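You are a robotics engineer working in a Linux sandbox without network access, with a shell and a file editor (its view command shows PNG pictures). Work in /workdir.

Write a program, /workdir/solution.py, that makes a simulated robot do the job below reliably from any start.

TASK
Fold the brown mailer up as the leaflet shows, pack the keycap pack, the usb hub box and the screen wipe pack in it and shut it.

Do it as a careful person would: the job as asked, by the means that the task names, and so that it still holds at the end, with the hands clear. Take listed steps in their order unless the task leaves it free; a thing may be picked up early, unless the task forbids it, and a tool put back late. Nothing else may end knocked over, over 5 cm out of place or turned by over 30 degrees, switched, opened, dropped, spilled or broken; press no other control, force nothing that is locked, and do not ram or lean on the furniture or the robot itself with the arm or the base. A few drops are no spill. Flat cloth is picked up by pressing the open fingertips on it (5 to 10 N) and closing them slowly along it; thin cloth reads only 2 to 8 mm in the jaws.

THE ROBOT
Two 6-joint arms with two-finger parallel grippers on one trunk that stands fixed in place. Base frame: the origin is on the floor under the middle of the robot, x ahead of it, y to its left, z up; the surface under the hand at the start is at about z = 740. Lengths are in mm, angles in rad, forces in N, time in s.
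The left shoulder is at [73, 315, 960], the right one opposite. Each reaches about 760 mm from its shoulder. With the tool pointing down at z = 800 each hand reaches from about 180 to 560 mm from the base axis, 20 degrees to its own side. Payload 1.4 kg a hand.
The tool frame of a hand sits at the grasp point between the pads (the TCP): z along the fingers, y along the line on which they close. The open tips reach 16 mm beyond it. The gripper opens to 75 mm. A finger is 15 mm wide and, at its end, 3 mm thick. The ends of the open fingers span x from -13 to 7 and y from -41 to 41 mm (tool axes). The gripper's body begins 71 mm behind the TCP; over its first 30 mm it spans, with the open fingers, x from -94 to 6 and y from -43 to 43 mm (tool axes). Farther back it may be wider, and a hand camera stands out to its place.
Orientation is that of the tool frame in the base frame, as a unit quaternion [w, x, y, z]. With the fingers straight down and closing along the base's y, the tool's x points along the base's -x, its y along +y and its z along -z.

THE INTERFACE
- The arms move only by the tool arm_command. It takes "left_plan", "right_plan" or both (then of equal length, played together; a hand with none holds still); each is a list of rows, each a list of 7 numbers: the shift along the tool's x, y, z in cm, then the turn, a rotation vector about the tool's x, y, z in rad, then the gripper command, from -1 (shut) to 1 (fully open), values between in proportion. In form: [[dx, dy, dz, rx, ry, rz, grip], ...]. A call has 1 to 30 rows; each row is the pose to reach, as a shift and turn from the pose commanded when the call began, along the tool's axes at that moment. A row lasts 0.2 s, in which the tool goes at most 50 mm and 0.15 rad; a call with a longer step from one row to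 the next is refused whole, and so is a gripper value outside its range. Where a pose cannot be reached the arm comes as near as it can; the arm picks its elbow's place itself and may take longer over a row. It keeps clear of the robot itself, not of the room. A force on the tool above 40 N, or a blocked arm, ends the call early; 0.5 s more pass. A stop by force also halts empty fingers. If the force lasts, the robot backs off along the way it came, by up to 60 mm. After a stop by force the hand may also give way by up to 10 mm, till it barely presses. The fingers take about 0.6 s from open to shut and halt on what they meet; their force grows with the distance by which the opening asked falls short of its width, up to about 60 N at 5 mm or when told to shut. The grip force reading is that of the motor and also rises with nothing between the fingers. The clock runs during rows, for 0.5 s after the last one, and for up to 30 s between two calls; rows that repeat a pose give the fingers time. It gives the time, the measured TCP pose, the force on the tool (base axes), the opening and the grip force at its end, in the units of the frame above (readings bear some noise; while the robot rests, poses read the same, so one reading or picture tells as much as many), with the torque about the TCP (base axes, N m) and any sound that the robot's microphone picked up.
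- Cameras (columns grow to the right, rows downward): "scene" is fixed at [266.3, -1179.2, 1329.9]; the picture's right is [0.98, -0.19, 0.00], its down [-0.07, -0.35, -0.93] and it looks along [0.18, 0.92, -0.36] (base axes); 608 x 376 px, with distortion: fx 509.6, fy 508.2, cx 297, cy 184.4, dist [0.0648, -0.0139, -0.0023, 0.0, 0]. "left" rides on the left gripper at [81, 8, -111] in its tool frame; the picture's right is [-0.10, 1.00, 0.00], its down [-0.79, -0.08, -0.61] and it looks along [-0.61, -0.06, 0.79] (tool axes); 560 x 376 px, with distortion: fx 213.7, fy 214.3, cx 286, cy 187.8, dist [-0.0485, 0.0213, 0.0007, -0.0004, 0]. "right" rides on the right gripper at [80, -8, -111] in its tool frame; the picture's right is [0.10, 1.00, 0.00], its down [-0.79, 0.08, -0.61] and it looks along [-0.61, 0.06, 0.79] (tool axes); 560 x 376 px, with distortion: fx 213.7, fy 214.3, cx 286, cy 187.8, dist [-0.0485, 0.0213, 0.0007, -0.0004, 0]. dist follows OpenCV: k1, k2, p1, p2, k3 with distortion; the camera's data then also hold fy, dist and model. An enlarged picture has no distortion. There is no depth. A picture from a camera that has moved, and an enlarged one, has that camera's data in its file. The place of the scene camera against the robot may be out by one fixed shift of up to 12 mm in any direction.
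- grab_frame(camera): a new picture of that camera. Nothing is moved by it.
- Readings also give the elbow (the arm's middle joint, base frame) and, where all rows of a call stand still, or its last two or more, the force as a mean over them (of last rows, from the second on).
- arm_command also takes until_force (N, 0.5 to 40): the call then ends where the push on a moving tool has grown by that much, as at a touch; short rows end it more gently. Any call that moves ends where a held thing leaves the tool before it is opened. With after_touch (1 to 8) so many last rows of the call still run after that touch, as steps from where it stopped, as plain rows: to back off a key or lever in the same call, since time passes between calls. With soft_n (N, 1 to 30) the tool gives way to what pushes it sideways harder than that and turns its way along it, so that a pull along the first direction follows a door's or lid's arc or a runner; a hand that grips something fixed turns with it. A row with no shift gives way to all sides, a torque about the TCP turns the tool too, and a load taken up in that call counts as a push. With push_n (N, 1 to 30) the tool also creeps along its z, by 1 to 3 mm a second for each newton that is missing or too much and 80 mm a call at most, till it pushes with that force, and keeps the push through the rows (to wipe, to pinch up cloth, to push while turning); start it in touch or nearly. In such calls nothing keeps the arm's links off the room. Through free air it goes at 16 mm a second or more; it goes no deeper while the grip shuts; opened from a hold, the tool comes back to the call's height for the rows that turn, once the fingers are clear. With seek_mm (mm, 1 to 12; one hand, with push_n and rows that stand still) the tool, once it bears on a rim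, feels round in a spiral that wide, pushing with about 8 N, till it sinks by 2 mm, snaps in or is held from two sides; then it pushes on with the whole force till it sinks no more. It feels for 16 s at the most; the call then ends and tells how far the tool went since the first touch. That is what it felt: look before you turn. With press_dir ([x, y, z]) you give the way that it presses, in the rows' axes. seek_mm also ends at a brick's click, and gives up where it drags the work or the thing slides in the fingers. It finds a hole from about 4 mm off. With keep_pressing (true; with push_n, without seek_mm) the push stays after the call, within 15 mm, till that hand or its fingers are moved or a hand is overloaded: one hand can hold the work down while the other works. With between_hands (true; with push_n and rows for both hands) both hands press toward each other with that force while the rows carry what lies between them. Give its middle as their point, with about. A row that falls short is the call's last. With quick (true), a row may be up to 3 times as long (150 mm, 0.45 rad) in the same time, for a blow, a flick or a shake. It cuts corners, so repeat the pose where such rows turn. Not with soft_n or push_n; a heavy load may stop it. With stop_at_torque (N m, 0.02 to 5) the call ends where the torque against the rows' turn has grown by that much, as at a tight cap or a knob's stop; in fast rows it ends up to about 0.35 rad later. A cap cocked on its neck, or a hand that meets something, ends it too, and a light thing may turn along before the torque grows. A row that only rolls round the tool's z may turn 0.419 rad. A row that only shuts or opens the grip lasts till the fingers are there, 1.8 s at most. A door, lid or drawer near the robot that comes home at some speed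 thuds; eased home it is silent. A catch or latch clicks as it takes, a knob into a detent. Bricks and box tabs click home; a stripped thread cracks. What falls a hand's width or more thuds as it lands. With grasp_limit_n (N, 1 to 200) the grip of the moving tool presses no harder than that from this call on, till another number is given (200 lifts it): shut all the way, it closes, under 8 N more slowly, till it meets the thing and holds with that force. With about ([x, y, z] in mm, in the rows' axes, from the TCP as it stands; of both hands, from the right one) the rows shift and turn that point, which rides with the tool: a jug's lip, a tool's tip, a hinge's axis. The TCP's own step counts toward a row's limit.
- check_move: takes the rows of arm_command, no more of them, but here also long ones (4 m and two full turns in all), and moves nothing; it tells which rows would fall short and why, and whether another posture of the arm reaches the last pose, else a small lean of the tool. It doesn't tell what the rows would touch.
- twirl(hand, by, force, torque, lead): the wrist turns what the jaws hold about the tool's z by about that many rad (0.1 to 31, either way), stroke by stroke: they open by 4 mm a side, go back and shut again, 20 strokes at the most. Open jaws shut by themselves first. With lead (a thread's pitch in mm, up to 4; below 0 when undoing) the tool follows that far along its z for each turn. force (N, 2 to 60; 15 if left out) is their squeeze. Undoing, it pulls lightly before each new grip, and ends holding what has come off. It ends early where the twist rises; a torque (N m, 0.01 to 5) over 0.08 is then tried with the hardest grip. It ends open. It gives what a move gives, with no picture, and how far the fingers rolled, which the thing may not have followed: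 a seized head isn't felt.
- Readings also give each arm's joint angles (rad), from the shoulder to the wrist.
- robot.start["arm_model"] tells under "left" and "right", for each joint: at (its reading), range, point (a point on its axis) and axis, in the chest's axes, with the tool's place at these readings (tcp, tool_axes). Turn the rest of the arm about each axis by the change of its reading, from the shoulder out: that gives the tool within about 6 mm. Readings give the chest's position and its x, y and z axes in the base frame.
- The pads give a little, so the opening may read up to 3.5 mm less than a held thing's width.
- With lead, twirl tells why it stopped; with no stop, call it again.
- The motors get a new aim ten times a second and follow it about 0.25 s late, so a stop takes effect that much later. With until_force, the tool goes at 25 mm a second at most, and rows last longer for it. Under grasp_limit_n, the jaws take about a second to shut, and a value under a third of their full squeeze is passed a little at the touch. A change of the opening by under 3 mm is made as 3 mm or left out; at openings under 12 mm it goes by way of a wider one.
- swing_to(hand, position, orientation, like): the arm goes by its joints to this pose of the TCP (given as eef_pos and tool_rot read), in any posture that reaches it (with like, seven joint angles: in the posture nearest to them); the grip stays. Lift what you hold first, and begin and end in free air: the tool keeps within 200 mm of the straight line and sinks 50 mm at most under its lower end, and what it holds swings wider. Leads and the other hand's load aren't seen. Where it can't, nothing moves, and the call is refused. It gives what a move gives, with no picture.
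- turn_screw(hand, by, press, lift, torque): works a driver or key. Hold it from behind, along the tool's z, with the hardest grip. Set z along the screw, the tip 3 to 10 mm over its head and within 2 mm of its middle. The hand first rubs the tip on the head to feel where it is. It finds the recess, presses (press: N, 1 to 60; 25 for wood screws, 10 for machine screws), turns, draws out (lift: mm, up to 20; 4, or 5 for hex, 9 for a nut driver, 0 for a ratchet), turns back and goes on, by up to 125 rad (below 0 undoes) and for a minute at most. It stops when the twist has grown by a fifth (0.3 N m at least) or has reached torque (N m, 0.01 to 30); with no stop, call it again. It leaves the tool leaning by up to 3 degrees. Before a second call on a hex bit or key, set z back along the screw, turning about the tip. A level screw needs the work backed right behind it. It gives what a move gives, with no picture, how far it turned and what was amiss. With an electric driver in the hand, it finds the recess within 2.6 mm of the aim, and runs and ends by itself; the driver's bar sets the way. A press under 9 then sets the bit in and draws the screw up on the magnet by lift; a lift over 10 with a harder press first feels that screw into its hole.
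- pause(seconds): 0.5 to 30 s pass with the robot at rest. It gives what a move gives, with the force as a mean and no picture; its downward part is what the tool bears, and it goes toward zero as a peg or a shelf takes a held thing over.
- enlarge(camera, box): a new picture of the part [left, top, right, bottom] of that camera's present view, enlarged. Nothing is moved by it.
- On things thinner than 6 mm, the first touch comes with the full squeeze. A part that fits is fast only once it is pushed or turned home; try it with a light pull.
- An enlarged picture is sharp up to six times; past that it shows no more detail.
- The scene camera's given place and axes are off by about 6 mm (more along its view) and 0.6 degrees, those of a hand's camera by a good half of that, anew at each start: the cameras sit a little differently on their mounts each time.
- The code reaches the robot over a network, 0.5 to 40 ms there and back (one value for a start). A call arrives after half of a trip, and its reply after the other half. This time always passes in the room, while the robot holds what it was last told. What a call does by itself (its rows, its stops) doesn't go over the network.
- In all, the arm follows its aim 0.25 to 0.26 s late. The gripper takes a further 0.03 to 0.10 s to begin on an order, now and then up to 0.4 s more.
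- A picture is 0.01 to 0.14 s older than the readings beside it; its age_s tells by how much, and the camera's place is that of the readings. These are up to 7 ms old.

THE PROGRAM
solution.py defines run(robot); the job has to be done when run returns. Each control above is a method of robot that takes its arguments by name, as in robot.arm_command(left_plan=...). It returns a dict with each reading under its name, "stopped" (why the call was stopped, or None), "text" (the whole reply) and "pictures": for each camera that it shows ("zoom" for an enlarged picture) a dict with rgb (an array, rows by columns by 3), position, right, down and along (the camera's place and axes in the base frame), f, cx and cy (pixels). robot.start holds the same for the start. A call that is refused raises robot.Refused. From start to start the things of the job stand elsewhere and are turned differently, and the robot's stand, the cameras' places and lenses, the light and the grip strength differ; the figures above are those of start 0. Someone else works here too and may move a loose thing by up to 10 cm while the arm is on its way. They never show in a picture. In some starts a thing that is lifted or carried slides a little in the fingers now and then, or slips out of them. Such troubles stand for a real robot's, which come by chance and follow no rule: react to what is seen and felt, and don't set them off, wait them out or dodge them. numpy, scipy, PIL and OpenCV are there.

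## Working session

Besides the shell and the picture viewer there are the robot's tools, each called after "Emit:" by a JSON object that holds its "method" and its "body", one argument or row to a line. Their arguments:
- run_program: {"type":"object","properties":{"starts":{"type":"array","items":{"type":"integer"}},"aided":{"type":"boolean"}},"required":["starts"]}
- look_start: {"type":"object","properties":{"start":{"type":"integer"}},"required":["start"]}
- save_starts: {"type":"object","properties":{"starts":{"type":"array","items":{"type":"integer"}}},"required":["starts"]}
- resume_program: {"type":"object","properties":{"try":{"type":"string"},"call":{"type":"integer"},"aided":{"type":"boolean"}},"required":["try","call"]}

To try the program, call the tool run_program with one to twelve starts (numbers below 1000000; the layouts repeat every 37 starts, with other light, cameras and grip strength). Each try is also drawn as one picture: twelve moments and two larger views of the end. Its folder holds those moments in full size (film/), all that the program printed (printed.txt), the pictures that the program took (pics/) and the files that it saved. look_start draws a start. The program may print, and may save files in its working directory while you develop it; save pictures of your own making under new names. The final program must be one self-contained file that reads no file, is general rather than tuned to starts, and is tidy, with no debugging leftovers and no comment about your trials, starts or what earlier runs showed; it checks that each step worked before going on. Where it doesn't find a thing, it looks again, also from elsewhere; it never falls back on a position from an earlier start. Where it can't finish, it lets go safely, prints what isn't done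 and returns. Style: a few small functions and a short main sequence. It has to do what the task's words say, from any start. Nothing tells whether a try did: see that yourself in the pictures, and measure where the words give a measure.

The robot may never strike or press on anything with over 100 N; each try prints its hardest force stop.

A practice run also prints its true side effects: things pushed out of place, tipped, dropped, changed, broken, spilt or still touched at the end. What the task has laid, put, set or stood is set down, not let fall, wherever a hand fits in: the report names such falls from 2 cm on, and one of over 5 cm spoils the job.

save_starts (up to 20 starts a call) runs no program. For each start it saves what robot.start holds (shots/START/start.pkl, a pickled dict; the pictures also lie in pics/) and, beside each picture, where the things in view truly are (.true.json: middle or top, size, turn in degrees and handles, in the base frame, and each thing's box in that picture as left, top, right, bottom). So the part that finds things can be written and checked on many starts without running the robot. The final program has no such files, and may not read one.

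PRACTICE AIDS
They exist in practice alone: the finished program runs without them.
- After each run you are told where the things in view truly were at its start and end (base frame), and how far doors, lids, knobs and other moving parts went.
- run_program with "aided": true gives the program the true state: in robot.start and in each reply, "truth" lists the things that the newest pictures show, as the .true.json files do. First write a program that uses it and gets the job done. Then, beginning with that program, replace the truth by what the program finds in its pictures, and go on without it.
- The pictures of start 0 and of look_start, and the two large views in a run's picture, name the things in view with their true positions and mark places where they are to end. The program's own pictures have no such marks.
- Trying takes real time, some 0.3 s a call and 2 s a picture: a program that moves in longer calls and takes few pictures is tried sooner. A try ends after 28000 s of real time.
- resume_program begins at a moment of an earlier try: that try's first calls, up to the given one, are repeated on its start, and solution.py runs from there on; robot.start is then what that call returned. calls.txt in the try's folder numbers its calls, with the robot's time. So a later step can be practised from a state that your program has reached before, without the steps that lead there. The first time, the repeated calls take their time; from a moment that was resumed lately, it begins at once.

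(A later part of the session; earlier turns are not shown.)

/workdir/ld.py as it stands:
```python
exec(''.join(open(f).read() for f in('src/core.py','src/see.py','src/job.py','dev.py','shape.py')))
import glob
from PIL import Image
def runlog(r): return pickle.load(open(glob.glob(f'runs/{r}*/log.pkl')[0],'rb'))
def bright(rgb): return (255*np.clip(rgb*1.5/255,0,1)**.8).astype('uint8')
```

```bash
cd /workdir && cat src/see.py src/job.py
```

```text
# ------------------------------------------------------------- the mailer

def mirrored(half):
    return half + [(u, -v) for u, v in half[::-1]]


def die_cut():
    """The blank's panels (u toward the lid, v to the left): parent, a point of the hinge, its axis, outline."""
    panels = {
        "base": (None, (0, 0), (1, 0), mirrored([(-56.5, 93.3), (56.5, 93.3)])),
        "front": ("base", (-56.5, 0), (0, 1),
                  mirrored([(-56.5, 90), (-119, 90), (-119, 11.5), (-111.2, 7.7), (-108, .1)])),
        "back": ("base", (56.5, 0), (0, -1), mirrored([(56.5, 90), (119.6, 90)])),
        "lid": ("back", (119.6, 0), (0, -1), mirrored([(119.6, 82.3), (229.5, 82.3)])),
        "tuck": ("lid", (229.5, 0), (0, -1),
                 mirrored([(229.5, 77.7), (265.7, 76.6), (275, 73.6), (282.2, 66.6), (285.8, 56.5)]))}
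    sided = {
        "front ear": ("front", [(-116.7, 90), (-115.3, 117), (-101.2, 141.8), (-63, 141.8), (-59.5, 138), (-59.5, 90)]),
        "back ear": ("back", [(59.5, 90), (59.5, 138), (63, 141.8), (101.2, 141.8), (115.3, 117), (116.7, 90)]),
        "outer": ("base", [(-57.5, 93.3), (-57.5, 156.3), (57.5, 156.3), (57.5, 93.3)]),
        "top": ("outer", [(-53.8, 156.3), (-53.5, 163.2), (53.5, 163.2), (53.8, 156.3)]),
        "inner": ("top", [(-53.5, 163.2), (-50.5, 223.3), (-41, 223.4), (-39, 225.5), (-21, 225.5), (-19, 223.4),
                          (19, 223.4), (21, 225.5), (39, 225.5), (41, 223.4), (50.5, 223.3), (53.5, 163.2)]),
        "wing": ("lid", [(123, 82.3), (127.9, 99.8), (136.2, 111.3), (152.2, 125.1), (168.9, 135.3),
                         (203.2, 135.3), (222.9, 82.3)])}
    for side in (LEFT, RIGHT):
        for name, (parent, outline) in sided.items():
            panels[name, side] = (parent if parent in panels else (parent, side), (0, side * outline[0][1]),
                                  (side, 0), [(u, side * v) for u, v in outline])
    return panels


def cut_edges(panels, spacing=3):
    """Points along the blank's cut edges: their panel, place, and outward direction."""
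    outlines = [np.float32(panel[3]) for panel in panels.values()]
    found = []
    for number, outline in enumerate(outlines):
        turn = np.sign(cv2.contourArea(outline, True))
        for a, b in zip(outline, np.roll(outline, -1, 0)):
            length = np.linalg.norm(b - a)
            out = turn * np.array([b[1] - a[1], a[0] - b[0]]) / length
            for along in np.linspace(1.5, length - 1.5, int(length / spacing) * (length > 7)):
                point = a + (b - a) * along / length
                if all(cv2.pointPolygonTest(o, tuple(map(float, point + 4 * out)), False) < 0 for o in outlines):
                    found.append((number, (*point, 0), (*out, 0)))
    return [np.array(column) for column in zip(*found)]


PANELS = die_cut()
EDGE_PANEL, EDGE_POINT, EDGE_OUT = cut_edges(PANELS)


class Mailer:
    """Where the mailer stands, and the angle of each of its creases."""

    def __init__(self, x, y, turn, folds=None):
        self.centre, self.turn, self.axes = np.array([x, y, TABLE]), turn, about_z(turn)
        self.folds = dict(folds or dict.fromkeys(PANELS, 0.0))

    def world(self, point):
        return self.centre + np.asarray(point) @ self.axes.T

    def local(self, point):
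        return (point - self.centre) @ self.axes

    def changed(self, shift=(0, 0, 0), folds=()):
        return Mailer(*self.centre[:2] + shift[:2], self.turn + shift[2], {**self.folds, **dict(folds)})

    def frames(self):
        """Turn and shift that take each panel's middle plane from the flat blank to the room."""
        frames = {None: (self.axes, self.centre + [0, 0, CARD / 2])}
        for name, (parent, point, axis, _) in PANELS.items():
            R, t = frames[parent]
            hinge, fold = np.array([*point, 0]), rotation(np.radians(self.folds[name]) * np.array([*axis, 0]))
            frames[name] = (R @ fold, t + R @ (hinge - fold @ hinge))
        return [np.array([frames[name][k] for name in PANELS]) for k in (0, 1)]

    def edges(self, eye):
        """The cut edges' points on the face that is turned to the eye, and their outward directions and normals."""
        R, t = (each[EDGE_PANEL] for each in self.frames())
        points, normals = np.einsum("nij,nj->ni", R, EDGE_POINT) + t, R[:, :, 2]
        normals = normals * np.sign(((eye - points) * normals).sum(1))[:, None]
        return points + normals * CARD / 2, np.einsum("nij,nj->ni", R, EDGE_OUT), normals


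def folded(panel, point, *angles):
    """Where a point of a panel comes to lie when the panel, its parent and so on are folded by these angles."""
    for angle in angles:
        panel, hinge, axis, _ = PANELS[panel]
        point = (*hinge, CARD / 2) + rotation(np.radians(angle) * np.array([*axis, 0])) @ np.subtract(point, (*hinge, CARD / 2))
    return point


# ------------------------------------------------------------------ seeing

class View:
    """A picture and the place of its camera."""

    def __init__(self, picture):
        self.rgb = cv2.GaussianBlur(picture["rgb"].astype(np.float32), (0, 0), .7)
        self.grey, self.brown = self.rgb.mean(2), self.rgb[..., 0] - self.rgb[..., 2]
        self.focal = np.array([picture["f"], picture.get("fy", picture["f"])])
        self.middle, self.dist = np.array([picture["cx"], picture["cy"]]), picture.get("dist", np.zeros(5))
        u, _, vt = np.linalg.svd(np.array([picture["right"], picture["down"], picture["along"]]).T)
        self.eye, self.axes = np.array(picture["position"], float), u @ vt

    def project(self, points, nudge=np.zeros(6)):
        """Pixels of points; `nudge` shifts (mm) and turns (5 mrad) the camera."""
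        d = (points - self.eye - nudge[:3]) @ (rotation(nudge[3:] / 200) @ self.axes)
        x, y = np.moveaxis(np.clip(d[..., :2] / np.maximum(d[..., 2:], 1), -2, 2), -1, 0)
        k1, k2, p1, p2, k3 = self.dist
        r = x * x + y * y
        gain = 1 + k1 * r + k2 * r ** 2 + k3 * r ** 3
        bent = [x * gain + 2 * p1 * x * y + p2 * (r + 2 * x * x), y * gain + p1 * (r + 2 * y * y) + 2 * p2 * x * y]
        return self.middle + self.focal * np.stack(bent, -1)

    def nudge(self, nudge):
        self.eye, self.axes = self.eye + nudge[:3], rotation(nudge[3:] / 200) @ self.axes

    def shows(self, pixels, border=4):
        return ((pixels > border) & (pixels < np.array(self.grey.shape[::-1]) - 1 - border)).all(-1)

    def across(self, points, along, out):
        """Pixels of points on edges, and the picture's directions that lead outward across them."""
        pixels = self.project(points)
        normals = unit((self.project(points + along / 2) - pixels)[:, ::-1] * [-1, 1] + 1e-9)
        return pixels, normals * np.sign(((self.project(points + out / 2) - pixels) * normals).sum(1))[:, None]


def sample(image, pixels):
    return map_coordinates(image, [pixels[..., 1], pixels[..., 0]], order=1, mode="nearest")


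def steepest_drop(image, pixels, normals, reach):
    """Where the image falls most steeply within `reach` pixels along each normal, and by how much."""
    steps = np.arange(-reach - 1, reach + 1.01, .25)
    values = sample(image, pixels[:, None] + steps[:, None] * normals[:, None])
    drops, steps = values[:, :-8] - values[:, 8:], steps[4:-4]
    best = drops.max(1)
    weights = np.clip(drops - .6 * best[:, None], 0, None) * (abs(steps - steps[drops.argmax(1), None]) < 2) + 1e-9
    offsets = (weights * steps).sum(1) / weights.sum(1)
    return pixels + offsets[:, None] * normals, best * (abs(offsets) < reach - .3)


def fit_camera(view, blank, reaches):
    """Moves the view's camera till the flat blank's outline fits the picture; gives the number of points that fit."""
    for reach in reaches:
        points, out, up = blank.edges(view.eye)
        pixels, normals = view.across(points, np.cross(out, up), out)
        found, drop = steepest_drop(view.brown, pixels, normals, reach)
        clear = sample(view.grey, found + 6 * normals) > .8 * sample(view.grey, found - 3 * normals)
        use = (drop > 6) & view.shows(pixels) & clear
        fit = least_squares(
            lambda x: np.r_[((view.project(points[use], x) - found[use]) * normals[use]).sum(1), x * .01 * reach],
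            np.zeros(6), loss="cauchy", f_scale=reach / 8)
        view.nudge(fit.x)
    return (abs(fit.fun[:-6]) < 1.2).sum()


FINGER_OUTLINE = np.array([(-30, 1.2, -11), (-7, .3, 16), (6, .2, 16.9), (6, 3.3, 18.3), (6, 8.2, -9.5), (6, 25.5, -51)])


def fit_mount(picture, p, R, width):
    """The hand camera's place and axes in the tool frame, from the outline of the open fingers."""
    view = View(picture)
    view.eye, view.axes = R.T @ (view.eye - p), R.T @ view.axes
    shares = [np.linspace(*s) for s in ((.1, .8, 6), (.15, .7, 5), (.4, .6, 5), (.15, .85, 8), (.1, .7, 10))]
    outline = FINGER_OUTLINE + [0, width / 2, 0]
    rim = np.array([(a + (b - a) * s, unit(b - a)) for a, b, some in zip(outline, outline[1:], shares) for s in some])
    points, along = np.vstack([rim, rim * [1, -1, 1]]).transpose(1, 0, 2)
    signs, x = np.repeat([1, -1], len(rim))[:, None], np.zeros(6)
    for reach in (10, 6, 3, 2):
        pixels = view.project(points, x)
        normals = unit((view.project(points + along / 5, x) - pixels)[:, ::-1] * [1, -1]) * signs
        image = np.log(view.grey + 10) * 50 if reach > 2 else view.grey
        found, rise = steepest_drop(-image, pixels, normals, reach)
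        use = rise > 6
        x = least_squares(
            lambda y: np.r_[((view.project(points[use], y) - found[use]) * normals[use]).sum(1), y[:3] / 10, y[3:] / 4.7],
            x, loss="cauchy", f_scale=max(.5, reach / 5)).x
    view.nudge(x)
    return view.eye, view.axes


# ------------------------------------------------------------------ the job

def attitude(side, yaw, pitch, roll):
    """Tool axes: camera turned outward by yaw, wrist leant toward the camera by pitch and sideways by roll."""
    lean = rotation(np.radians([-side * roll, 0, 0])) @ rotation(np.radians([0, -pitch, 0]))
    return about_z(-side * yaw) @ lean @ np.diag([-1.0, 1, -1])


class Job(Body):
    def __init__(self, robot):
        super().__init__(robot)
        self.mailer = None

    def at(self, side, point, angles, width=0, push=(0, 0, 0), finger=0):
        """An aim in the mailer's frame, with v counted toward the hand's own side; `finger` picks one fingertip."""
        own, axes = np.array([1, side, 1]), self.mailer.axes @ attitude(side, *angles)
        return Aim(self.mailer.world(own * point) - finger * side * width / 2 * axes[:, 1], axes, width,
                   self.mailer.axes @ (own * push))

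    def view(self, side):
        arm = self.arms[side]
        view = View(self.robot.grab_frame(camera=arm.name)["pictures"][arm.name])
        p, R = arm.pose()
        view.eye, view.axes = p + R @ arm.mount[0], R @ arm.mount[1]
        return view

    def calibrate(self, side, reaches):
        arm, view = self.arms[side], self.view(side)
        count = fit_camera(view, self.mailer, reaches)
        R = view.axes @ arm.mount[1].T
        S.P('cal', side, count, view.eye - R @ arm.mount[0] - arm.pose()[0])
        if count > 150:
            arm.learn(view.eye - R @ arm.mount[0], R)
```

```bash
cd /workdir && cat x0.py x5.py x6.py
```

```text
def truepose(b):
    T=S.T;m=T['brown mailer'];an=[np.radians(m['yaw']+90)]
    for k,o in(('front wall',90),('back wall',-90),('left outer wall',0),('right outer wall',180)):
        if k in S.fresh and 'fake' not in T[k]: an+=[np.arctan2(T[k]['axis'][1],T[k]['axis'][0])-np.radians(o)]*2
    b.mailer=Mailer(*m['centre'][:2],np.degrees(np.angle(np.exp(2j*np.array(an)).sum())/2),b.mailer and b.mailer.folds)
def begin(b):
    truepose(b)
    for s,a in b.arms.items(): a.mount=fit_mount(S.start['pictures'][a.name],*chain(s,a.q)[:2],a.width)
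    for i,(p,an) in enumerate([((-60,190,170),(45,15,0)),((0,230,110),(90,25,0)),((-90,130,90),(0,15,15)),((20,150,70),(110,10,-10))]):
        b.go_together({s:[b.at(s,p,an,75)] for s in(1,-1)},step=40)
        for s in(1,-1): b.calibrate(s,(12,8,5,3,3) if i else (24,24,16,10,6,3,3))
    S.mark('cal')
def front(b):
    at=b.at;s=-1;H=(90,35,14)
    def P(A,R,T,out=0,ov=0,first=False):
        lam=-7+.3*A if first else np.interp(A,[10,100,140],[-10,-10,-18]);mu=max(lam,A-90)
        p=folded('front',(-119-out,42,0),A)-ov*np.array([sin(mu),0,cos(mu)])
        return at(s,p,(90,np.interp(A,[20,90],[25,38]),lam),36,(R*cos(A)+T*sin(A),0,-R*sin(A)+T*cos(A)),-1)
    b.go(s,at(s,(-110,120,70),(90,28,0),40),step=30);S.st('','right')
    b.go(-s,at(-s,(20,10,30),H,0),step=30);b.go(-s,at(-s,(20,10,6),H,0),at(-s,(20,10,6),H,0,(0,0,-22)),at(-s,(20,10,6),H,0,(-4,0,-22)))
    b.go(s,P(0,0,0,9,-25,1),step=30)
    b.go(s,P(0,0,0,9,0,1),P(0,0,-2,9,0,1),P(0,2,-2,0,0,1),P(0,8,-2,0,0,1),step=5);S.st('in')
    for A,T in((2,1),(8,2),(15,3),(25,3),(35,3),(45,3),(55,3)): b.go(s,P(A,9,T,0,0,1),step=4);S.st(f'up{A}')
    b.go(s,P(55,0,3,0,0,1),P(55,0,0,10,0,1),step=4);S.st('rel');r=S.T['front wall']['now']
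    if r<8: raise Trouble('no lift')
    ov=min(12,62*sin(r)-3)
    b.go(s,P(r+15,0,0,12,0),P(r,0,0,10,ov),step=10)
    for top,dwell in((125,0),(125,15),(138,15),(146,15),(152,15)):
        R=lambda A:np.interp(A,[20,60,100],[7,2,0]);T=lambda A:np.interp(A,[20,125,150],[4,3.5,7])
        b.go(s,P(r,0,0,0,ov),P(r,R(r),0,0,ov),P(r,R(r),1,0,ov),step=5)
        for k,A in enumerate(np.linspace(r+10,top,6)):
            b.go(s,P(A,R(A),T(A),0,ov),step=5)
            if not dwell or k==5: S.st(f'A{A:.0f}')
        if S.T['front wall']['now']<100 and 'DRY' not in globals(): raise Trouble('lost')
        if dwell: b.wait(dwell);S.st('dwelt',[-20,0,30,90] if top>140 else None)
        b.go(s,*[P(A,0,1,0,ov) for A in np.linspace(top,.6*top,6)],P(.46*top,0,0,2,ov),step=6)
        S.st(f'rel');r=S.T['front wall']['now']
        if r>85: break
    b.mailer.folds['front']=r
    b.go(s,P(r-10,0,0,30,ov));b.go(s,at(s,(-20,120,100),(90,35,-10)),step=25);S.mark('front')
def back(b):
    at=b.at;s=1;H=(90,30,-5)
    b.go(s,at(s,(20,10,6),(90,35,14)),at(s,(20,10,30),(90,35,14)));b.go(s,at(s,(120,130,80),(62,36,4),70),step=30);S.st('look','scene');truepose(b)
    b.go(-s,at(-s,(0,40,40),H,0),step=30);b.go(-s,at(-s,(0,40,6),H,0),at(-s,(0,40,6),H,0,(0,0,-18)))
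    def L(A,R,T,out=0,up=0): return at(s,folded(('wing',1),(216.3+out,100+.37*out,up),min(A/3,6),min(A*.65,12),A),(62,36,4-.5*A),70,(-R*.93*cos(A*1.3)-T*sin(A),-R*.37,-R*.93*sin(A*1.3)+T*cos(A)),1)
    b.go(s,L(0,0,0,10,25),step=30)
    b.go(s,L(0,0,0,10),L(0,0,-2,10),L(0,2,-2),L(0,5,-1),step=6);S.st('in','right')
    for a in([1,3,10],[20],[30],[40],[45],[50],[55]): b.go(s,*[L(A,5,1) for A in a],step=6);S.st(f'up{a[-1]}')
    b.go(s,L(55,0,1),L(55,0,0,14),step=6);S.st('lift');r=S.T['back wall']['now']
    def P(A,bend=1,R=None,out=0,ov=16):
        I=lambda *v:np.interp(A,[10,40,80,100,125,155],v)
        lam=I(-2,8,20,15,5,5);mu=max(lam,A+7*bend-90);a=A+4*bend
        R=I(5,3,1.5,1.5,1,0) if R is None else R;T=I(1.5,1.5,1.2,1.2,1.8,4.5)*bend
        p=folded(('wing',1),(216.3+out,100+.37*out,0),4*bend,7*bend,A)+ov*np.array([sin(mu),0,-cos(mu)])
        k=I(0,0,0,0,1,1);p=p*(1-k)+k*folded('lid',(152,79,-2),7,A)
        return at(s,p,(I(62,65,85,95,107,107),I(36,36,42,48,56,56),-lam),70,(-R*cos(a)-T*sin(a),-R*I(.37,.2,0,0,0,0),-R*sin(a)+T*cos(a)),1)
    ov=min(16,70*sin(r)-4)
    b.go(s,P(r+15,0,0,14,ov),P(r,0,0,14,ov),step=20)
    b.go(s,P(r,0,0,0,ov),P(r,0,None,0,ov),P(r,0,None,0,ov),*[P(A,ov=ov) for A in np.linspace(r+10,82,6)],step=8);S.st('up82')
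    if S.T['back wall']['now']<70 and 'DRY' not in globals(): raise Trouble('lost')
    b.go(s,P(70,.6),P(55,.2,0),P(40,0,0),P(36,0,0,5));S.st('rest');r=S.T['back wall']['now']
    b.go(-s,at(-s,(0,40,20),H),step=6);H=(90,35,0)
    b.go(-s,at(-s,(0,178,30),H,70),step=25);b.go(-s,at(-s,(0,178,6),H,70),at(-s,(0,178,6),H,70,(0,0,-20)));S.st('hold','right')
    for top,dwell in((125,0),(125,15),(138,15),(146,15),(152,15)):
        b.go(s,P(r,0,0),*[P(A) for A in np.linspace(r+15,top,12)],step=10)
        S.st(f'top{top}')
        if dwell: b.wait(dwell);S.st('dwelt')
        b.go(s,*[P(A) for A in np.linspace(top,95,6)],P(.5*top,0,0,5),step=10)
        S.st('rel');r=S.T['back wall']['now']
        if r>85: break
    b.mailer.folds['back']=r
    b.go(s,P(r-8,0,0,35));S.st('later',[20,0,90,150]);S.mark('back')
def test(b):
    if 'DRY' in globals(): S.T['front wall']['now']=S.T['back wall']['now']=14
    front(b);back(b)
def now(n,s=0): return S.T[{0:'',1:'left ',-1:'right '}[s]+n]['now']
def cam(s): return 'left' if s>0 else 'right'
def park(b,s): b.go(s,b.at(s,(-40,190,110),(70,25,0),b.arms[s].aim.width),step=30)
def hold(b,s):
    a=b.at(s,(-56.5,55,45),(90,35,0),0)
    b.go(s,a.but((0,0,45),30),step=30);b.go(s,a.but(width=30),a,a,a,a.but(push=(0,0,-18)),step=10)
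def unhold(b,s):
    a=b.arms[s].aim;b.go(s,a.but(),a.but(width=30),a.but(width=30),a.but((0,0,45),30),step=10);park(b,s)
def ear(b,s,sg,top=143,e0=-30):
    an=(11,50,41) if sg>0 else (90,50,0);n='back ear' if sg>0 else 'front ear'
    def E(e,T=1.5,d=42,z=38,off=5): return b.at(s,(sg*(57.5-d*sin(e)+off*cos(e)),90+d*cos(e)+off*sin(e),z),an,0,(-sg*T*cos(e),-T*sin(e),0))
    b.go(s,*[E(e,0,75,50) for e in np.linspace(50,e0,3)],step=30)
    b.go(s,E(e0,0),*[E(e) for e in np.linspace(e0+15,top,10)],step=8);S.st(n);b.wait(10)
    b.go(s,*[E(e,.5) for e in(125,105,85)],E(60,0),E(50,0,75,50),step=10);S.st('rel');b.mailer.folds[n,s]=85
def nudge(b,s):
    an=(90,55,0);b.go(s,b.at(s,(20,165,130),an),b.at(s,(112,165,125),an),step=30)
    b.go(s,b.at(s,(112,120,125),an),b.at(s,(48,120,130),an),b.at(s,(75,120,130),an),b.at(s,(75,165,130),an),step=12);S.st('nudge')
def wall(b,s):
    at=b.at;z=4.5
    def L(A,R=0,T=0,r=63.4,up=0): return at(s,(-5,160+r*cos(A),z+up+r*sin(A)),(0,30,8+A/3),50,(0,-R*cos(A)-T*sin(A),T*cos(A)-R*sin(A)),1)
    b.go(s,L(0,r=74,up=25),step=30)
    b.go(s,L(0,r=71),L(0,0,-2,71),step=6);S.st('down');z+=(b.arms[s].tip()-b.arms[s].aim.tip)[2]
    b.go(s,L(0,0,-1,71),L(0,2,-1),L(0,4,-1),L(0,4,-1),L(0,4,0),step=6);S.st('in')
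    b.go(s,L(8,4,1),L(20,4,1),L(35,3,1),L(50,2,1),L(70,1,1),L(75,0,1,40),step=4);S.st('slid',cam(s))
    def P(v,z,roll,w,f,fv=0,fz=0,pitch=40,u=5): return at(s,(u,v,z),(0,pitch,roll),w,(0,fv,fz),f)
    b.go(s,P(160,68,33,40,1,-1,0),P(120,88,30,30,1,-1,0),P(75,90,20,30,1,-1,-1),step=7);S.st('up')
    b.go(s,P(120,88,30,30,1),P(150,70,30,30,1),P(165,135,30,30,1),step=10);S.st('rest',cam(s)+'!')
    b.go(s,P(185,125,35,60,-1),P(170,70,35,60,-1),step=20)
    for v,z,r,w,fv,fz in((120,92,30,75,-1,0),(80,100,20,75,-1,-.5),(55,90,18,75,-1,-1.5),(42,68,15,75,0,-2),(46,45,8,54,1,-1.5),(50,25,3,48,1,0),(58,13,0,40,0,0)):
        b.go(s,P(v,z,r,w,-1,fv,fz,u=np.interp(z,[25,88],[12,5])),step=6)
    def Q(z,w,f=0): return P(89.8-w/8,z,0,w,0,0,0,44,16).but(push=(0,0,-f),up=63)
    b.go(s,P(70,13,0,27,-1,u=12),P(80,14,0,16,-1,u=12),Q(20,16),step=4);S.st('squeeze')
    for g in(5,8,12):
        t=b.go(s,*[Q(18,0)]*8,grasp_limit_n=g);S.st('shut')
        t+=b.go(s,Q(17,0,4),Q(16,0,10),*[Q(15,0,17)]*2);S.st('press')
        t+=b.go(s,*[Q(15,18,17)]*3,*[Q(13,18,22)]*3,grasp_limit_n=200);S.st('open')
        b.go(s,Q(16,18,8),Q(19,16))
        if 'click' in t: break
    b.go(s,Q(20,30),Q(40,30));S.st('done')
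    for k in('outer','top','inner','front ear','back ear'): b.mailer.folds[k,s]=90
def grip(b,s):
    a=b.at(s,(0,89.8,38),(0,35,0),0);b.go(s,a.but(width=30),a,a,a,a.but(push=(0,0,-15)))
def test(b):
    wall(b,1);grip(b,1);unhold(b,-1);S.st('swap','right!');truepose(b);ear(b,-1,1,e0=30);ear(b,-1,-1,e0=30);park(b,-1);S.st('ears','right');wall(b,-1);grip(b,-1);S.st('end',[0,0,60,120])
```

```bash
cd /workdir && cat dev.py go.sh mk.sh dry.py o.py
```

```text
# ---- development harness
import pickle, base64, traceback, time
np.set_printoptions(precision=1,suppress=True,linewidth=200)
SHORT={'front wall':'F','back wall':'B','lid':'Lid','tuck flap':'T','left front ear':'lfe','right front ear':'rfe','left back ear':'lbe','right back ear':'rbe','left outer wall':'lo','right outer wall':'ro','left wall top':'lt','right wall top':'rt','left inner wall':'li','right inner wall':'ri','left lid wing':'lw','right lid wing':'rw'}
class Spy:
    def __init__(s,r):
        s.r=r;s.start=r.start;s.Refused=r.Refused;s.n=0;s.f=open('out.txt','w');s.T={};s.fresh=set();s.log=[];s.marks={};s.tag='';s.kw={};s.body=None;s.last=r.start
        s.seen(r.start)
        if 'scene' in r.start.get('pictures',{}): s.scene={k:v for k,v in r.start['pictures']['scene'].items() if k!='rgb'}
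    def seen(s,r):
        if r.get('truth'):
            d={t['name'].replace('brown mailer ',''):t for t in r['truth']};s.T.update(d);s.fresh=set(d)
            for w,sg in(('back',1),('front',-1)):
                for sd,k in((1,'left'),(-1,'right')):
                    if w+' wall' not in d and f'{k} {w} ear' in d:
                        a=np.array(d[f'{k} {w} ear']['axis'])*sd;s.T[w+' wall']=dict(s.T.get(w+' wall',{}),now=np.degrees(np.arctan2(a[2]*sg,np.hypot(*a[:2])*np.sign(a[0]))),fake=1);s.fresh.add(w+' wall')
    def P(s,*a): print(*a,file=s.f,flush=True)
    def __getattr__(s,name):
        def call(**kw):
            r=getattr(s.r,name)(**kw);s.n+=1;s.seen(r);s.kw=kw
            if 't' in r: s.last=r
            if r.get('stopped'): s.P('STOPPED',s.n,r['stopped'])
            for l in r['text'].split('\n'):
                if name=='arm_command' and l.strip() and not l.startswith(('t:','left_','right_','left joints','right joints','chest','stopped','truth')): s.P('   !',s.n,l[:300])
            for k,p in (r.get('pictures') or {}).items():
                if name in('grab_frame','enlarge'): s.log.append(dict(n=s.n,tag=s.tag,cam=kw['camera'],pic=p,truth={k:s.T[k] for k in s.fresh},state=s.state()))
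            return r
        return call
    def state(s): return pickle.dumps({k:v for k,v in s.body.__dict__.items() if k!='robot'}) if s.body else None
    def mark(s,name): s.marks[name]=dict(n=s.n,state=s.state(),scene=s.scene,T=s.T);s.P(f'== mark {name} call {s.n} t={s.last["t"]:.0f}')
    def zoom(s,P,half,tag=''):
        c=s.scene;d=np.array(P)-c['position'];z=d@c['along'];s.tag=tag
        x=c['cx']+c['f']*(d@c['right'])/z;y=c['cy']+c['f']*(d@c['down'])/z;h=c['f']*half/z
        s.enlarge(camera='scene',box=[int(v) for v in(max(0,x-1.6*h),max(0,y-h),min(608,x+1.6*h),min(376,y+h))]);s.tag=''
    def new(s,k,v):
        old=s.__dict__.setdefault('old',{});r='' if old.get(k)==v else v;old[k]=v;return r
    def snap(s,cam,tag): s.tag=tag;s.grab_frame(camera=cam);s.tag=''
    def st(s,tag='',pic=None):
        b=s.body;m=b.mailer
        if isinstance(pic,str): s.snap(pic.rstrip('!'),tag if pic[-1]=='!' else '')
        elif pic is not None: s.zoom(m.world(pic[:3]),pic[3],tag)
        o=f"{tag} #{s.n} "+' '.join(s.new(a.name,f"{a.name[0].upper()}{m.local(a.tip()).round().astype(int)}e{(m.axes.T@(a.tip()-a.aim.tip)).round().astype(int)}w{a.width:.0f}"+(f"f{s.last[a.name+'_contact_force'][2]:.0f}" if a.name+'_plan' in s.kw and s.last[a.name+'_contact_force'][2]>8 else '')) for a in b.arms.values())
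        if 'brown mailer' in s.fresh: t=s.T['brown mailer'];o+=s.new('M',f" M{m.local(np.array(t['centre'])).round().astype(int)}{(t['yaw']+180-m.turn)%180-90:.0f}/{t.get('tilt')}")
        o+=' '+' '.join(s.new(k,f"{SHORT.get(k,k)}={round(s.T[k]['now'])}") for k in sorted(s.fresh) if abs(s.T[k].get('now',0))>1.6 or k in s.__dict__.get('old',{}))
        s.P(' '.join(o.split()).replace('[ ','['));s.marks[str(s.n)]=dict(n=s.n,state=s.state(),scene=s.scene,T=dict(s.T))
import sys,types
class Unp(pickle.Unpickler):
    def find_class(s,m,n): return globals()[n] if not m.startswith(('numpy','builtins','copyreg')) and n in globals() else super().find_class(m,n)
def loads(b):
    import io;return Unp(io.BytesIO(b)).load()
_m=types.ModuleType('sol');sys.modules['sol']=_m
for _k,_v in list(globals().items()):
    if isinstance(_v,type) and _v.__module__==Spy.__module__ and _v is not Spy: setattr(_m,_k,_v);_v.__module__='sol'
def run(robot):
    global S
    S=Spy(robot)
    try:
        if 'STATE' in globals():
            d=pickle.loads(base64.b64decode(STATE));b=Job.__new__(Job);b.__dict__.update(loads(d['state']));b.robot=S;S.n=d['n'];S.scene=d['scene'];S.T={**d['T'],**S.T}
        else: b=Job(S)
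        for a in b.arms.values(): a.__dict__.setdefault('sent',a.command)
        S.body=b;test(b)
    except Exception: S.P(''.join(traceback.format_exc().splitlines(True)[-14:]));S.st('fail',[0,0,80,200])
    finally: pickle.dump(dict(log=S.log,marks=S.marks),open('log.pkl','wb'))
cat x0.py $1 > x.py; python3 dry.py x.py $2 $3; sh mk.sh x.py $2 $3
cat src/core.py src/see.py src/job.py dev.py $1 > solution.py
if [ -n "$2" ]; then python3 -c "
import pickle,base64,glob,sys
f=glob.glob('runs/$2*/log.pkl')[0];d=pickle.load(open(f,'rb'))['marks']['$3'];print(f,d['n'],file=sys.stderr)
print('STATE=',base64.b64encode(pickle.dumps(d)))" >> solution.py; fi
python3 -c "import ast;ast.parse(open('solution.py').read())"
import sys,inspect
exec(open('ld.py').read());exec(compile(open(sys.argv[1]).read(),'x','exec'))
d=runlog(sys.argv[2])['marks'][sys.argv[3]];b=Job.__new__(Job);b.__dict__.update(loads(d['state']))
[a.__dict__.setdefault('sent',a.command) for a in b.arms.values()]
rows={1:[],-1:[]};adv=Arm.advance
def advance(s,aim):
    r=adv(s,aim);rows[s.side].append((s.wanted,aim));return r
Arm.advance=advance
def panel_gap(Z,m):
    R,t=m.frames();best=(99,'','')
    for k,X in Z.items():
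        if k=='finger': X=X[np.tile(_F[:,2]<-12,2)]
        for i,(n,pn) in enumerate(PANELS.items()):
            L=(X[:,:3]-t[i])@R[i];O=np.float32(pn[3]);near=(abs(L[:,2])<X[:,3]+8)&(L[:,:2]>O.min(0)-45).all(1)&(L[:,:2]<O.max(0)+45).all(1)
            for l,r in zip(L[near],X[near,3]):
                g=np.hypot(max(0,-cv2.pointPolygonTest(O,(l[0],l[1]),True)),l[2])-r-1.5
                if g<best[0]: best=(round(g),k,n)
    return best
SEEN=set()
class Fake:
    T=d["T"];fresh=set();n=0;last=dict(text='',t=0)
    def reading(s):
        r=dict(text='',stopped=None)
        for a in b.arms.values():
            p,R=chain(a.side,a.wanted)[:2];q=Rotation.from_matrix(R).as_quat();r.update({a.name+'_eef_pos':p,a.name+'_tool_rot':[q[3],*q[:3]],a.name+'_width':a.aim.width})
        return r
    def arm_command(s,**k):
        n=max(map(len,rows.values()));W={}
        def bad(k,v,*x):
            if k not in W or v<W[k][0]: W[k]=(round(float(v),2),*x)
        for i in sorted(set(range(0,n,max(1,n//6)))|{n-1}):
            Z={}
            for sd,a in b.arms.items():
                q,aim=rows[sd][i] if rows[sd] else (a.wanted,a.aim);Z[sd]=spheres(sd,solve_joints(sd,aim.tip-TIP*aim.axes[:,2],aim.axes),aim.width)
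                if not rows[sd]: continue
                if joint_room(q)<.1: bad('room%d'%sd,joint_room(q),q.round(2).tolist())
                for nm,X in Z[sd].items():
                    z=(X[:,2]-X[:,3]).min()-740
                    if nm!='finger' and z<22: bad('table',z,sd,nm)
                    g=(np.hypot(np.clip(X[:,0]-130,0,None),np.clip(abs(X[:,2]-870)-22,0,None))-X[:,3]).min()
                    if nm!='upper' and g<15: bad('platform',g,sd,nm)
                g=panel_gap(Z[sd],b.mailer)
                if g[0]<4 and not(g[1]=='finger' and 'ear' in str(g[2])) and not(g[2]=='front' and aim.width<35 and g[1]=='finger'): bad('panel',*g,sd,i)
            g=gap(Z[1],Z[-1])
            if g[0]<20: bad('arms',*g,i)
        ln=[f.lineno for f in inspect.stack() if f.filename=='x' or f.function not in('arm_command','go','go_together','<module>')][:2]
        if W and str(ln) not in SEEN: SEEN.add(str(ln));print(ln,n,W)
        rows[1].clear();rows[-1].clear();return s.reading()
    def pause(s,**k): return s.reading()
    def __getattr__(s,n): return lambda *a,**k:None
S=b.robot=Fake();truepose=lambda b:None
if len(sys.argv)>4:
    old=b.mailer;b.mailer=Mailer(*map(float,sys.argv[4:7]),old.folds)
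    for a in b.arms.values(): a.aim=Aim(b.mailer.world(old.local(a.aim.tip)),b.mailer.axes@old.axes.T@a.aim.axes,a.aim.width);a.wanted=a.joints(a.aim)
DRY=True;test(b)
import sys,glob,pickle,os
from mont import mont
from PIL import Image
a=sys.argv[1:];run=sorted(glob.glob('runs/*'))[-1]
if a and a[0][0]!='[': run=glob.glob(f'runs/{a.pop(0)}*')[0]
if not a or a[-1]!='q': print(open(run+'/out.txt').read())
L=pickle.load(open(run+'/log.pkl','rb'))['log'];fs=[];os.makedirs('/tmp/p',exist_ok=True);al=[]
for l in L:
    f=f"/tmp/p/{l['n']}_{l['cam']}_{l['tag'].replace('/','-')}.png";Image.fromarray(l['pic']['rgb']).save(f);al.append((l['n'],f))
    if l['tag']: fs.append(f)
if a and a[0][0]=='[': fs=eval('fs'+a[0]) if ':' in a[0] else [f for n,f in al if n in eval(a[0])]
print(run,len(fs))
if fs: mont(fs,'v/m.png',cols=2 if len(fs) in(2,4) else 3 if len(fs)<=9 else 4,scale=.75 if len(fs)<=9 else .65)
```

```bash
cd /workdir && cat ld.py shape.py opt.py p1.py && cat x7.py | head -70 && ls runs | tail -8 && cat runs/046_start14/out.txt
```

```text
exec(''.join(open(f).read() for f in('src/core.py','src/see.py','src/job.py','dev.py','shape.py')))
import glob
from PIL import Image
def runlog(r): return pickle.load(open(glob.glob(f'runs/{r}*/log.pkl')[0],'rb'))
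def bright(rgb): return (255*np.clip(rgb*1.5/255,0,1)**.8).astype('uint8')
def _grid(lo,hi,d=12): return np.stack(np.meshgrid(*[np.linspace(a,b,int(abs(b-a)/d)+2) for a,b in zip(lo,hi)]),-1).reshape(-1,3)
_F=np.array([(x,y,z) for z in np.linspace(16,-62,14) for x in np.linspace(np.interp(-z,[-16,28,51,62],[-7,-45,-90,-90]),6,int(3+(16-z)/9)) for y in(0,np.interp(-z,[-16,10,51],[3,8,25])*(1 if x>-20 else .5))])
_RAIL=_grid((-92,-46,-88),(4,46,-68))
def spheres(side,q,w):
    p,R,P,A=chain(side,q);T=lambda X,r:np.c_[p+X@R.T,np.full(len(X),r)];L=lambda a,b,r,n=8:np.c_[np.linspace(a,b,n),np.full(n,r)]
    f=_F+[0,w/2,0];d=unit(P[3]-P[2]);up=np.cross(d,A[2]);k=P[2]+60*(up*.971+d*.238)+45*d
    return dict(finger=T(np.vstack([f,f*[1,-1,1]]),0),rail=T(_RAIL,2),motor=L(P[4],P[4]+50*R[:,2],33,4),knob=L(P[4]+45*A[4],P[4]+75*A[4],35,3),wrist=np.vstack([L(P[3],P[4],33,4),L(P[3]-15*A[3],P[3]+15*A[3],33,2)]),
      cam=np.vstack([T(np.linspace([-15,0,-115],[81,8*side,-120],8),7),T(np.array([[90,8*side,-122.]]),19)]),fore=np.vstack([L(k,P[3],30,10),L(P[2],k,38,3)]),upper=L(P[1],P[2],40,10))
def gap(A,B):
    from scipy.spatial.distance import cdist
    return min(((cdist(a[:,:3],b[:,:3])-a[:,3:]-b[:,3]).min(),i,j) for i,a in A.items() for j,b in B.items() if 'upper' not in(i,j))
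from ld import *
from scipy.optimize import minimize
from scipy.spatial.distance import cdist
DT=[]
for n,pn in PANELS.items():
    im=np.full((700,700),255,np.uint8);cv2.fillPoly(im,[np.int32(np.round(pn[3]))[:,::-1]+[350,250]],0);DT.append(cv2.distanceTransform(im,cv2.DIST_L2,5))
DT=np.array(DT);NAMES=list(PANELS)
import ld
FD=np.tile(16-ld._F[:,2],2)
def pgap(X,fr):
    R,t=fr;L=np.einsum('pnj,pjk->pnk',X[None,:,:3]-t[:,None],R)
    i=np.clip(L[...,0].round().astype(int)+250,0,699);j=np.clip(L[...,1].round().astype(int)+350,0,699)
    return np.hypot(DT[np.arange(len(DT))[:,None],i,j],L[...,2])-X[:,3]-1.5
def F(**k):
    d=dict.fromkeys(PANELS,0.);M=dict(fe='front ear',be='back ear',o='outer',t='top',i='inner',w='wing')
    for n,a in k.items():
        if n in PANELS: d[n]=a
        elif n in M: d[M[n],1]=d[M[n],-1]=a
        else: d[M[n[1:]],1 if n[0]=='l' else -1]=a
    return d
def margins(m,fr,hands,skip=20):
    out=[];Z={}
    for s,(pt,an,w,*fg) in hands.items():
        R=m.axes@attitude(s,*an);p=m.world(np.array(pt)*[1,s,1])-TIP*R[:,2]-sum(fg)*s*w/2*R[:,1];q=solve_joints(s,p,R)
        out.append((joint_room(q)*100-5,f'room{s}j{np.argmin(np.r_[np.minimum(q-LOWER,UPPER-q),q[2]+1.1])}'));Z[s]=z=spheres(s,q,w)
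        for k,X in z.items():
            if k=='upper': continue
            sc=1
            if k=='finger': X=X[FD>skip];sc=np.maximum(1,70/FD[FD>skip])
            g=pgap(X,fr)*sc;out.append((g.min(),f'{k}{s}-{NAMES[g.min(1).argmin()]}'))
            out.append((((X[:,2]-X[:,3]-740)*sc).min()-5,f'{k}{s}-table'))
            out.append(((np.hypot(np.clip(X[:,0]-130,0,None),np.clip(abs(X[:,2]-870)-22,0,None))-X[:,3]).min()-8,f'{k}{s}-platform'))
    if len(Z)==2:
        A,B=(np.vstack([X[::3] if k in('finger','rail') else X for k,X in z.items() if k!='upper']) for z in Z.values());out.append(((cdist(A[:,:3],B[:,:3])-A[:,3:]-B[:,3]).min()-12,'arms'))
    return out
CANON=[(360,10,3),(385,-10,-3)]
def best(frames,x0,bounds=None,poses=CANON,cap=25,pull=.02,tries=2,skip=20):
    """frames(x)->[(folds,{side:(pt,angles,width)})]"""
    x0=np.array(x0,float);MS=[[(m,m.frames()) for m in(Mailer(*p,f) for p in poses)] for f,_ in frames(x0)]
    def allm(x): return [(g,f'{i}:{n}') for i,(ms,(_,h)) in enumerate(zip(MS,frames(x))) for m,fr in ms for g,n in margins(m,fr,h,skip)]
    def res(x): return np.r_[np.clip(cap-np.array([g for g,_ in allm(x)]),0,None)**1.5,(x-x0)*pull*10]
    bounds=np.array(bounds or [(v-90,v+90) for v in x0],float).T;bounds[1]+=1e-3;r=None;rng=np.random.default_rng(0)
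    for t in range(tries):
        s=np.clip(x0+rng.normal(0,15,len(x0))*(t>0),*bounds)
        f=least_squares(lambda y:res(y-1000),s+1000,bounds=bounds+1000,diff_step=1e-3,max_nfev=25,x_scale=10.)
        if r is None or f.cost<r.cost: r=f
    x=(r.x-1000).round() if tries else x0;w={}
    for g,n in sorted(allm(x)): w.setdefault(n,round(g))
    print(x.astype(int).tolist(),list(w.items())[:6]);return x
def onback(A,r,v,off=5): return (56.5+r*cos(A)+off*sin(A),v,1.5+r*sin(A)-off*cos(A))
def onfront(A,r,v,off=5): return (-56.5-r*cos(A)-off*sin(A),v,1.5+r*sin(A)-off*cos(A))
from opt import *
def ear(sg,e,d=43,z=38,off=6): return (sg*(56.5-d*sin(e)+off*cos(e)),90+d*cos(e)+off*sin(e),z)
W=dict(front=90,back=88,lid=2)
import opt
opt.DT[1]=99
def roll(o,t,w): return folded(('inner',1),(0,208,-1),t,t,o)
print('side');x=best(lambda x:[(F(**W,fe=88,be=88,ro=o,rt=t,ri=t),{-1:(roll(o,t,0)+[x[2],0,0],(0,x[0],r),min(75,96-roll(o,t,0)[1]),-1),1:((-56.5,55,45),(90,x[3],0),3)}) for o,t,r in((90,45,x[1]),(90,65,x[1]/2),(90,88,0))],[35,10,0,35],tries=1,skip=70)
H=((-56.5,55,45),(90,x[3],0),3)
print('front ear');best(lambda x:[(F(**W,rfe=e),{-1:(ear(-1,e),x,0),1:H}) for e in(-15,45,90,135)],[80,42,-5],tries=1,skip=30)
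print('back ear');best(lambda x:[(F(**W,rbe=e),{-1:(ear(1,e),x[:3]+(x[3:]-x[:3])*np.clip(e/90,0,1),0),1:H}) for e in(-20,20,50,90,135)],[20,10,55,60,45,5],tries=2,skip=30)
print('back ear');best(lambda x:[(F(**W,rbe=e),{-1:(ear(1,e),x,0),1:H}) for e in(-20,20,50,90,135)],[20,40,40],tries=2,skip=30)
print('lift');best(lambda x:[(F(**W,fe=80,be=80,ro=o,rt=o/5,ri=o/5),{-1:(folded(('inner',1),(0,223.4,0),o/5,o/5,o),(0,x[0],5-.5*o),50,1),1:H}) for o in(0,50)],[25],tries=1,skip=40)
def now(n,s=0): return S.T[{0:'',1:'left ',-1:'right '}[s]+n]['now']
def cam(s): return 'left' if s>0 else 'right'
def park(b,s): b.go(s,b.at(s,(-40,190,110),(70,25,0),b.arms[s].aim.width),step=30)
def hold(b,s):
    a=b.at(s,(-56.5,55,45),(90,35,0),0)
    b.go(s,a.but((0,0,45),30),step=30);b.go(s,a.but(width=30),a,a,a,a.but(push=(0,0,-18)),step=10)
def unhold(b,s):
    a=b.arms[s].aim;b.go(s,a.but(),a.but(width=30),a.but(width=30),a.but((0,0,45),30),step=10);park(b,s)
def ear(b,s,sg,top=143,e0=-30):
    an=(11,50,41) if sg>0 else (90,50,0);n='back ear' if sg>0 else 'front ear'
    def E(e,T=1.5,d=42,z=38,off=5): return b.at(s,(sg*(57.5-d*sin(e)+off*cos(e)),90+d*cos(e)+off*sin(e),z),an,0,(-sg*T*cos(e),-T*sin(e),0))
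    b.go(s,*[E(e,0,75,50) for e in np.linspace(50,e0,3)],step=30)
    b.go(s,E(e0,0),*[E(e) for e in np.linspace(e0+15,top,10)],step=8);S.st(n);b.wait(10)
    b.go(s,*[E(e,.5) for e in(125,105,85)],E(60,0),E(50,0,75,50),step=10);S.st('rel');b.mailer.folds[n,s]=85
def nudge(b,s):
    an=(90,55,0);b.go(s,b.at(s,(20,165,130),an),b.at(s,(112,165,125),an),step=30)
    b.go(s,b.at(s,(112,120,125),an),b.at(s,(48,120,130),an),b.at(s,(75,120,130),an),b.at(s,(75,165,130),an),step=12);S.st('nudge')
def wall(b,s):
    at=b.at;z=4.5
    def L(A,R=0,T=0,r=63.4,up=0): return at(s,(-5,160+r*cos(A),z+up+r*sin(A)),(0,30,8+A/3),50,(0,-R*cos(A)-T*sin(A),T*cos(A)-R*sin(A)),1)
    b.go(s,L(0,r=74,up=25),step=30)
    b.go(s,L(0,r=71),L(0,0,-2,71),step=6);S.st('down');z+=(b.arms[s].tip()-b.arms[s].aim.tip)[2]
    b.go(s,L(0,0,-1,71),L(0,2,-1),L(0,4,-1),L(0,4,-1),L(0,4,0),step=6);S.st('in')
    b.go(s,L(8,4,1),L(20,4,1),L(35,3,1),L(50,2,1),L(70,1,1),L(75,0,1,40),step=4);S.st('slid',cam(s))
    def P(v,z,roll,w,f,fv=0,fz=0,pitch=40,u=5): return at(s,(u,v,z),(0,pitch,roll),w,(0,fv,fz),f)
    b.go(s,P(160,68,33,40,1,-1,0),P(120,88,30,30,1,-1,0),P(75,90,20,30,1,-1,-1),step=7);S.st('up')
    b.go(s,P(120,88,30,30,1),P(150,70,30,30,1),P(165,135,30,30,1),step=10);S.st('rest',cam(s)+'!')
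    b.go(s,P(185,125,35,60,-1),P(170,70,35,60,-1),step=20)
    for v,z,r,w,fv,fz in((120,92,30,75,-1,0),(80,100,20,75,-1,-.5),(55,90,18,75,-1,-1.5),(42,68,15,75,0,-2),(46,45,8,54,1,-1.5),(50,25,3,48,1,0),(58,13,0,40,0,0)):
        b.go(s,P(v,z,r,w,-1,fv,fz,u=np.interp(z,[25,88],[12,5])),step=6)
    def Q(z,w,f=0): return P(89.8-w/8,z,0,w,0,0,-f,44,16)
    b.go(s,P(70,13,0,27,-1,u=12),P(80,14,0,16,-1,u=12),Q(21,16),step=4);S.st('squeeze')
    b.go(s,Q(17,16),Q(16,16,3),step=3)
    for f in(10,14,18):
        b.go(s,Q(15,16,f),Q(15,16,f));S.st('press')
        t=b.go(s,*[Q(15,0,f)]*3);S.st('shut')
        t+=b.go(s,*[Q(15,16,f)]*3);S.st('open')
        if 'click' in t: break
    b.go(s,Q(16,16),Q(20,30),Q(40,30));S.st('done')
    for k in('outer','top','inner','front ear','back ear'): b.mailer.folds[k,s]=90
def grip(b,s):
    a=b.at(s,(0,89.8,38),(0,35,0),0);b.go(s,a.but(width=30),a,a,a,a.but(push=(0,0,-15)))
def test(b):
    wall(b,1);grip(b,1);unhold(b,-1);S.st('swap','right!');truepose(b);ear(b,-1,1,e0=30);ear(b,-1,-1,e0=30);park(b,-1);S.st('ears','right');wall(b,-1);grip(b,-1);S.st('end',[0,0,60,120])
import copy
def fine(s): S.P('     ',[now(k,s) for k in('outer wall','wall top','inner wall')],S.last.get(cam(s)+'_finger_force'),S.last.get(cam(s)+'_width'))
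def probe(b,s,aim):
    a=copy.deepcopy(b.arms[s]);r=S.check_move(**{a.name+'_plan':a.rows([a.advance(aim)])});p,R=chain(s,a.command)[:2]
    if r: S.P(b.mailer.local(p+16*R[:,2]),R[:,2].round(2).tolist(),a.command.round(2).tolist(),r['text'][:160].replace('\n',' '))
def test(b):
    s=1
    def Q(z,w,f=0): return b.at(s,(16,89.8-w/8,z),(0,44,0),w,(0,0,-f))
    S.st('',cam(-1));probe(b,s,Q(15,0,22))
    for f in(10,14,17):
        t=b.go(s,*[Q(15,18,f)]*3);S.st(f'f{f}');fine(s)
        if 'click' in t: break
    unhold(b,-1);probe(b,s,Q(15,0,22));probe(b,s,Q(15,0,35))
    for f in(22,26):
        if 'click' in t: break
        t=b.go(s,*[Q(15,18,f)]*3);S.st(f'f{f}');fine(s)
    b.go(s,Q(16,18),Q(30,30));S.st('up');fine(s)
039_start14
040_start14
041_start14
042_start14
043_start14
044_start14
045_start14
046_start14
down #165 L[-9 206 7]e[-4 0 -1]w50f10 R[-59 -55 46]e[-2 0 1]w2 M[-2 1 2]0/0 B=87 F=90 lbe=80 lfe=89 rbe=63 rfe=68
in #166 L[-9 205 6]e[-4 6 -1]w50
slid #168 L[-7 155 53]e[-2 6 -3]w50 li=9 lo=13 lt=35
STOPPED 169 stopped in row 17 (left hand): the held thing left the tool; the commanded pose is now the measured one
up #170 L[2 79 88]e[-3 19 -7]w28 R[-59 -56 45]e[-2 -1 0]w2f27 M[-1 0 1]0/0 B=83 lbe=91 lfe=90 li=-4 lo=90 lt=18
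rest #172 L[6 152 143]e[1 0 1]w28 R[-59 -56 45]e[-2 -1 0]w2 M[-1 0 2]0/0 B=82 lbe=80 lfe=89 li=0 lo=47 lt=15
squeeze #181 L[13 87 16]e[-3 -1 -4]w16 R[-59 -55 46]e[-2 0 1]w2 M[-1 0 2]0/1 B=83 F=91 lbe=89 lfe=90 li=101 lo=90 lt=72
shut #182 L[12 88 15]e[-4 -2 -3]w13 M[-1 0 3]0/1 lbe=90 li=106 lt=69
press #183 L[13 90 13]e[-3 0 -2]w13f24 lt=70
open #184 L[14 89 13]e[-2 1 0]w18f27 R[-58 -55 46]e[-2 0 1]w2 M[-1 1 1]0/0 F=90 li=105 lt=71
shut #186 L[16 91 18]e[0 2 0]w9 R[-59 -55 45]e[-2 0 0]w2 M[-1 1 2]0/0 li=111 lt=69
press #187 L[14 91 14]e[-2 1 -1]w9f22 M[-1 1 1]0/0 li=101 lt=79
   ! 188 heard: click, click
open #188 L[13 87 11]e[-3 -1 -2]w18f25 R[-58 -55 45]e[-2 0 0]w2 M[-1 1 2]0/0 B=88 li=89 lt=91
done #190 L[17 84 41]e[1 -2 1]w30 R[-59 -55 45]e[-2 0 0]w2 lt=90
swap #194 L[3 92 38]e[3 2 0]w9 R[-40 -191 109]e[0 -1 -1]w30 M[-1 1 2]1/0 lt=91
back ear #196 L[6 91 38]e[4 2 0]w9 R[31 -61 39]e[2 -2 1]w0 M[0 0 2]0/0 rbe=143
rel #198 R[1 -144 49]e[-2 -2 -1]w0 M[1 0 1]0/0 rbe=85 rfe=52
front ear #200 R[-34 -63 34]e[-5 -3 -4]w0 rfe=149
rel #202 L[6 91 38]e[4 3 0]w9 R[-3 -144 48]e[0 -2 -2]w0 rfe=89
ears #204 R[-37 -189 112]e[3 1 2]w0 M[1 0 2]0/0
down #206 L[6 91 38]e[3 2 0]w9 R[-8 -211 8]e[-3 -4 0]w50f9
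in #207 R[-7 -206 8]e[-2 -7 0]w51 M[1 0 1]0/0
slid #209 L[7 100 39]e[4 11 1]w9 R[6 -176 58]e[11 -27 1]w51 M[4 11 1]3/0 lt=92 ri=9 rt=26
up #210 L[7 100 39]e[4 12 1]w9 R[-2 -59 89]e[-7 2 -6]w30 M[4 12 1]3/0 rfe=88
rest #212 R[3 -151 142]e[-2 1 -1]w30 ri=0
squeeze #221 L[7 100 38]e[4 12 0]w9 R[13 -91 17]e[-3 -3 -3]w16 rbe=82 rfe=81 rt=29
shut #222 L[6 97 39]e[4 8 1]w9 R[16 -88 20]e[0 2 2]w3 M[5 7 2]3/0 rbe=83 rfe=83
press #223 L[6 96 39]e[3 8 1]w9 R[14 -91 12]e[-2 -1 -3]w4f22 M[5 7 1]3/0 B=91 lt=91
open #224 R[13 -85 9]e[-3 2 -4]w18f26 F=91 rfe=84
shut #226 L[6 96 39]e[3 7 1]w9 R[14 -89 20]e[-2 1 2]w3 F=89 rfe=83
press #227 R[13 -90 12]e[-3 0 -3]w3f23 F=90 rfe=84
open #228 R[13 -85 10]e[-3 3 -3]w18f26 F=91 rbe=84 rfe=85
shut #230 L[5 96 39]e[3 7 1]w9 R[15 -86 19]e[-1 3 1]w3 M[4 8 1]3/0 F=90 rbe=85 rfe=86
press #231 L[6 96 39]e[3 7 1]w9 R[15 -88 15]e[-1 2 0]w3f21 M[4 8 2]3/0
open #232 L[5 96 39]e[3 7 1]w9 R[12 -87 9]e[-4 1 -4]w18f26 M[4 8 1]3/0 F=91
done #234 R[15 -87 38]e[-1 -1 -2]w30 F=90
end #236 L[4 94 39]e[1 5 1]w9 R[1 -87 38]e[1 2 0]w2 M[2 5 2]2/0 rfe=88
```

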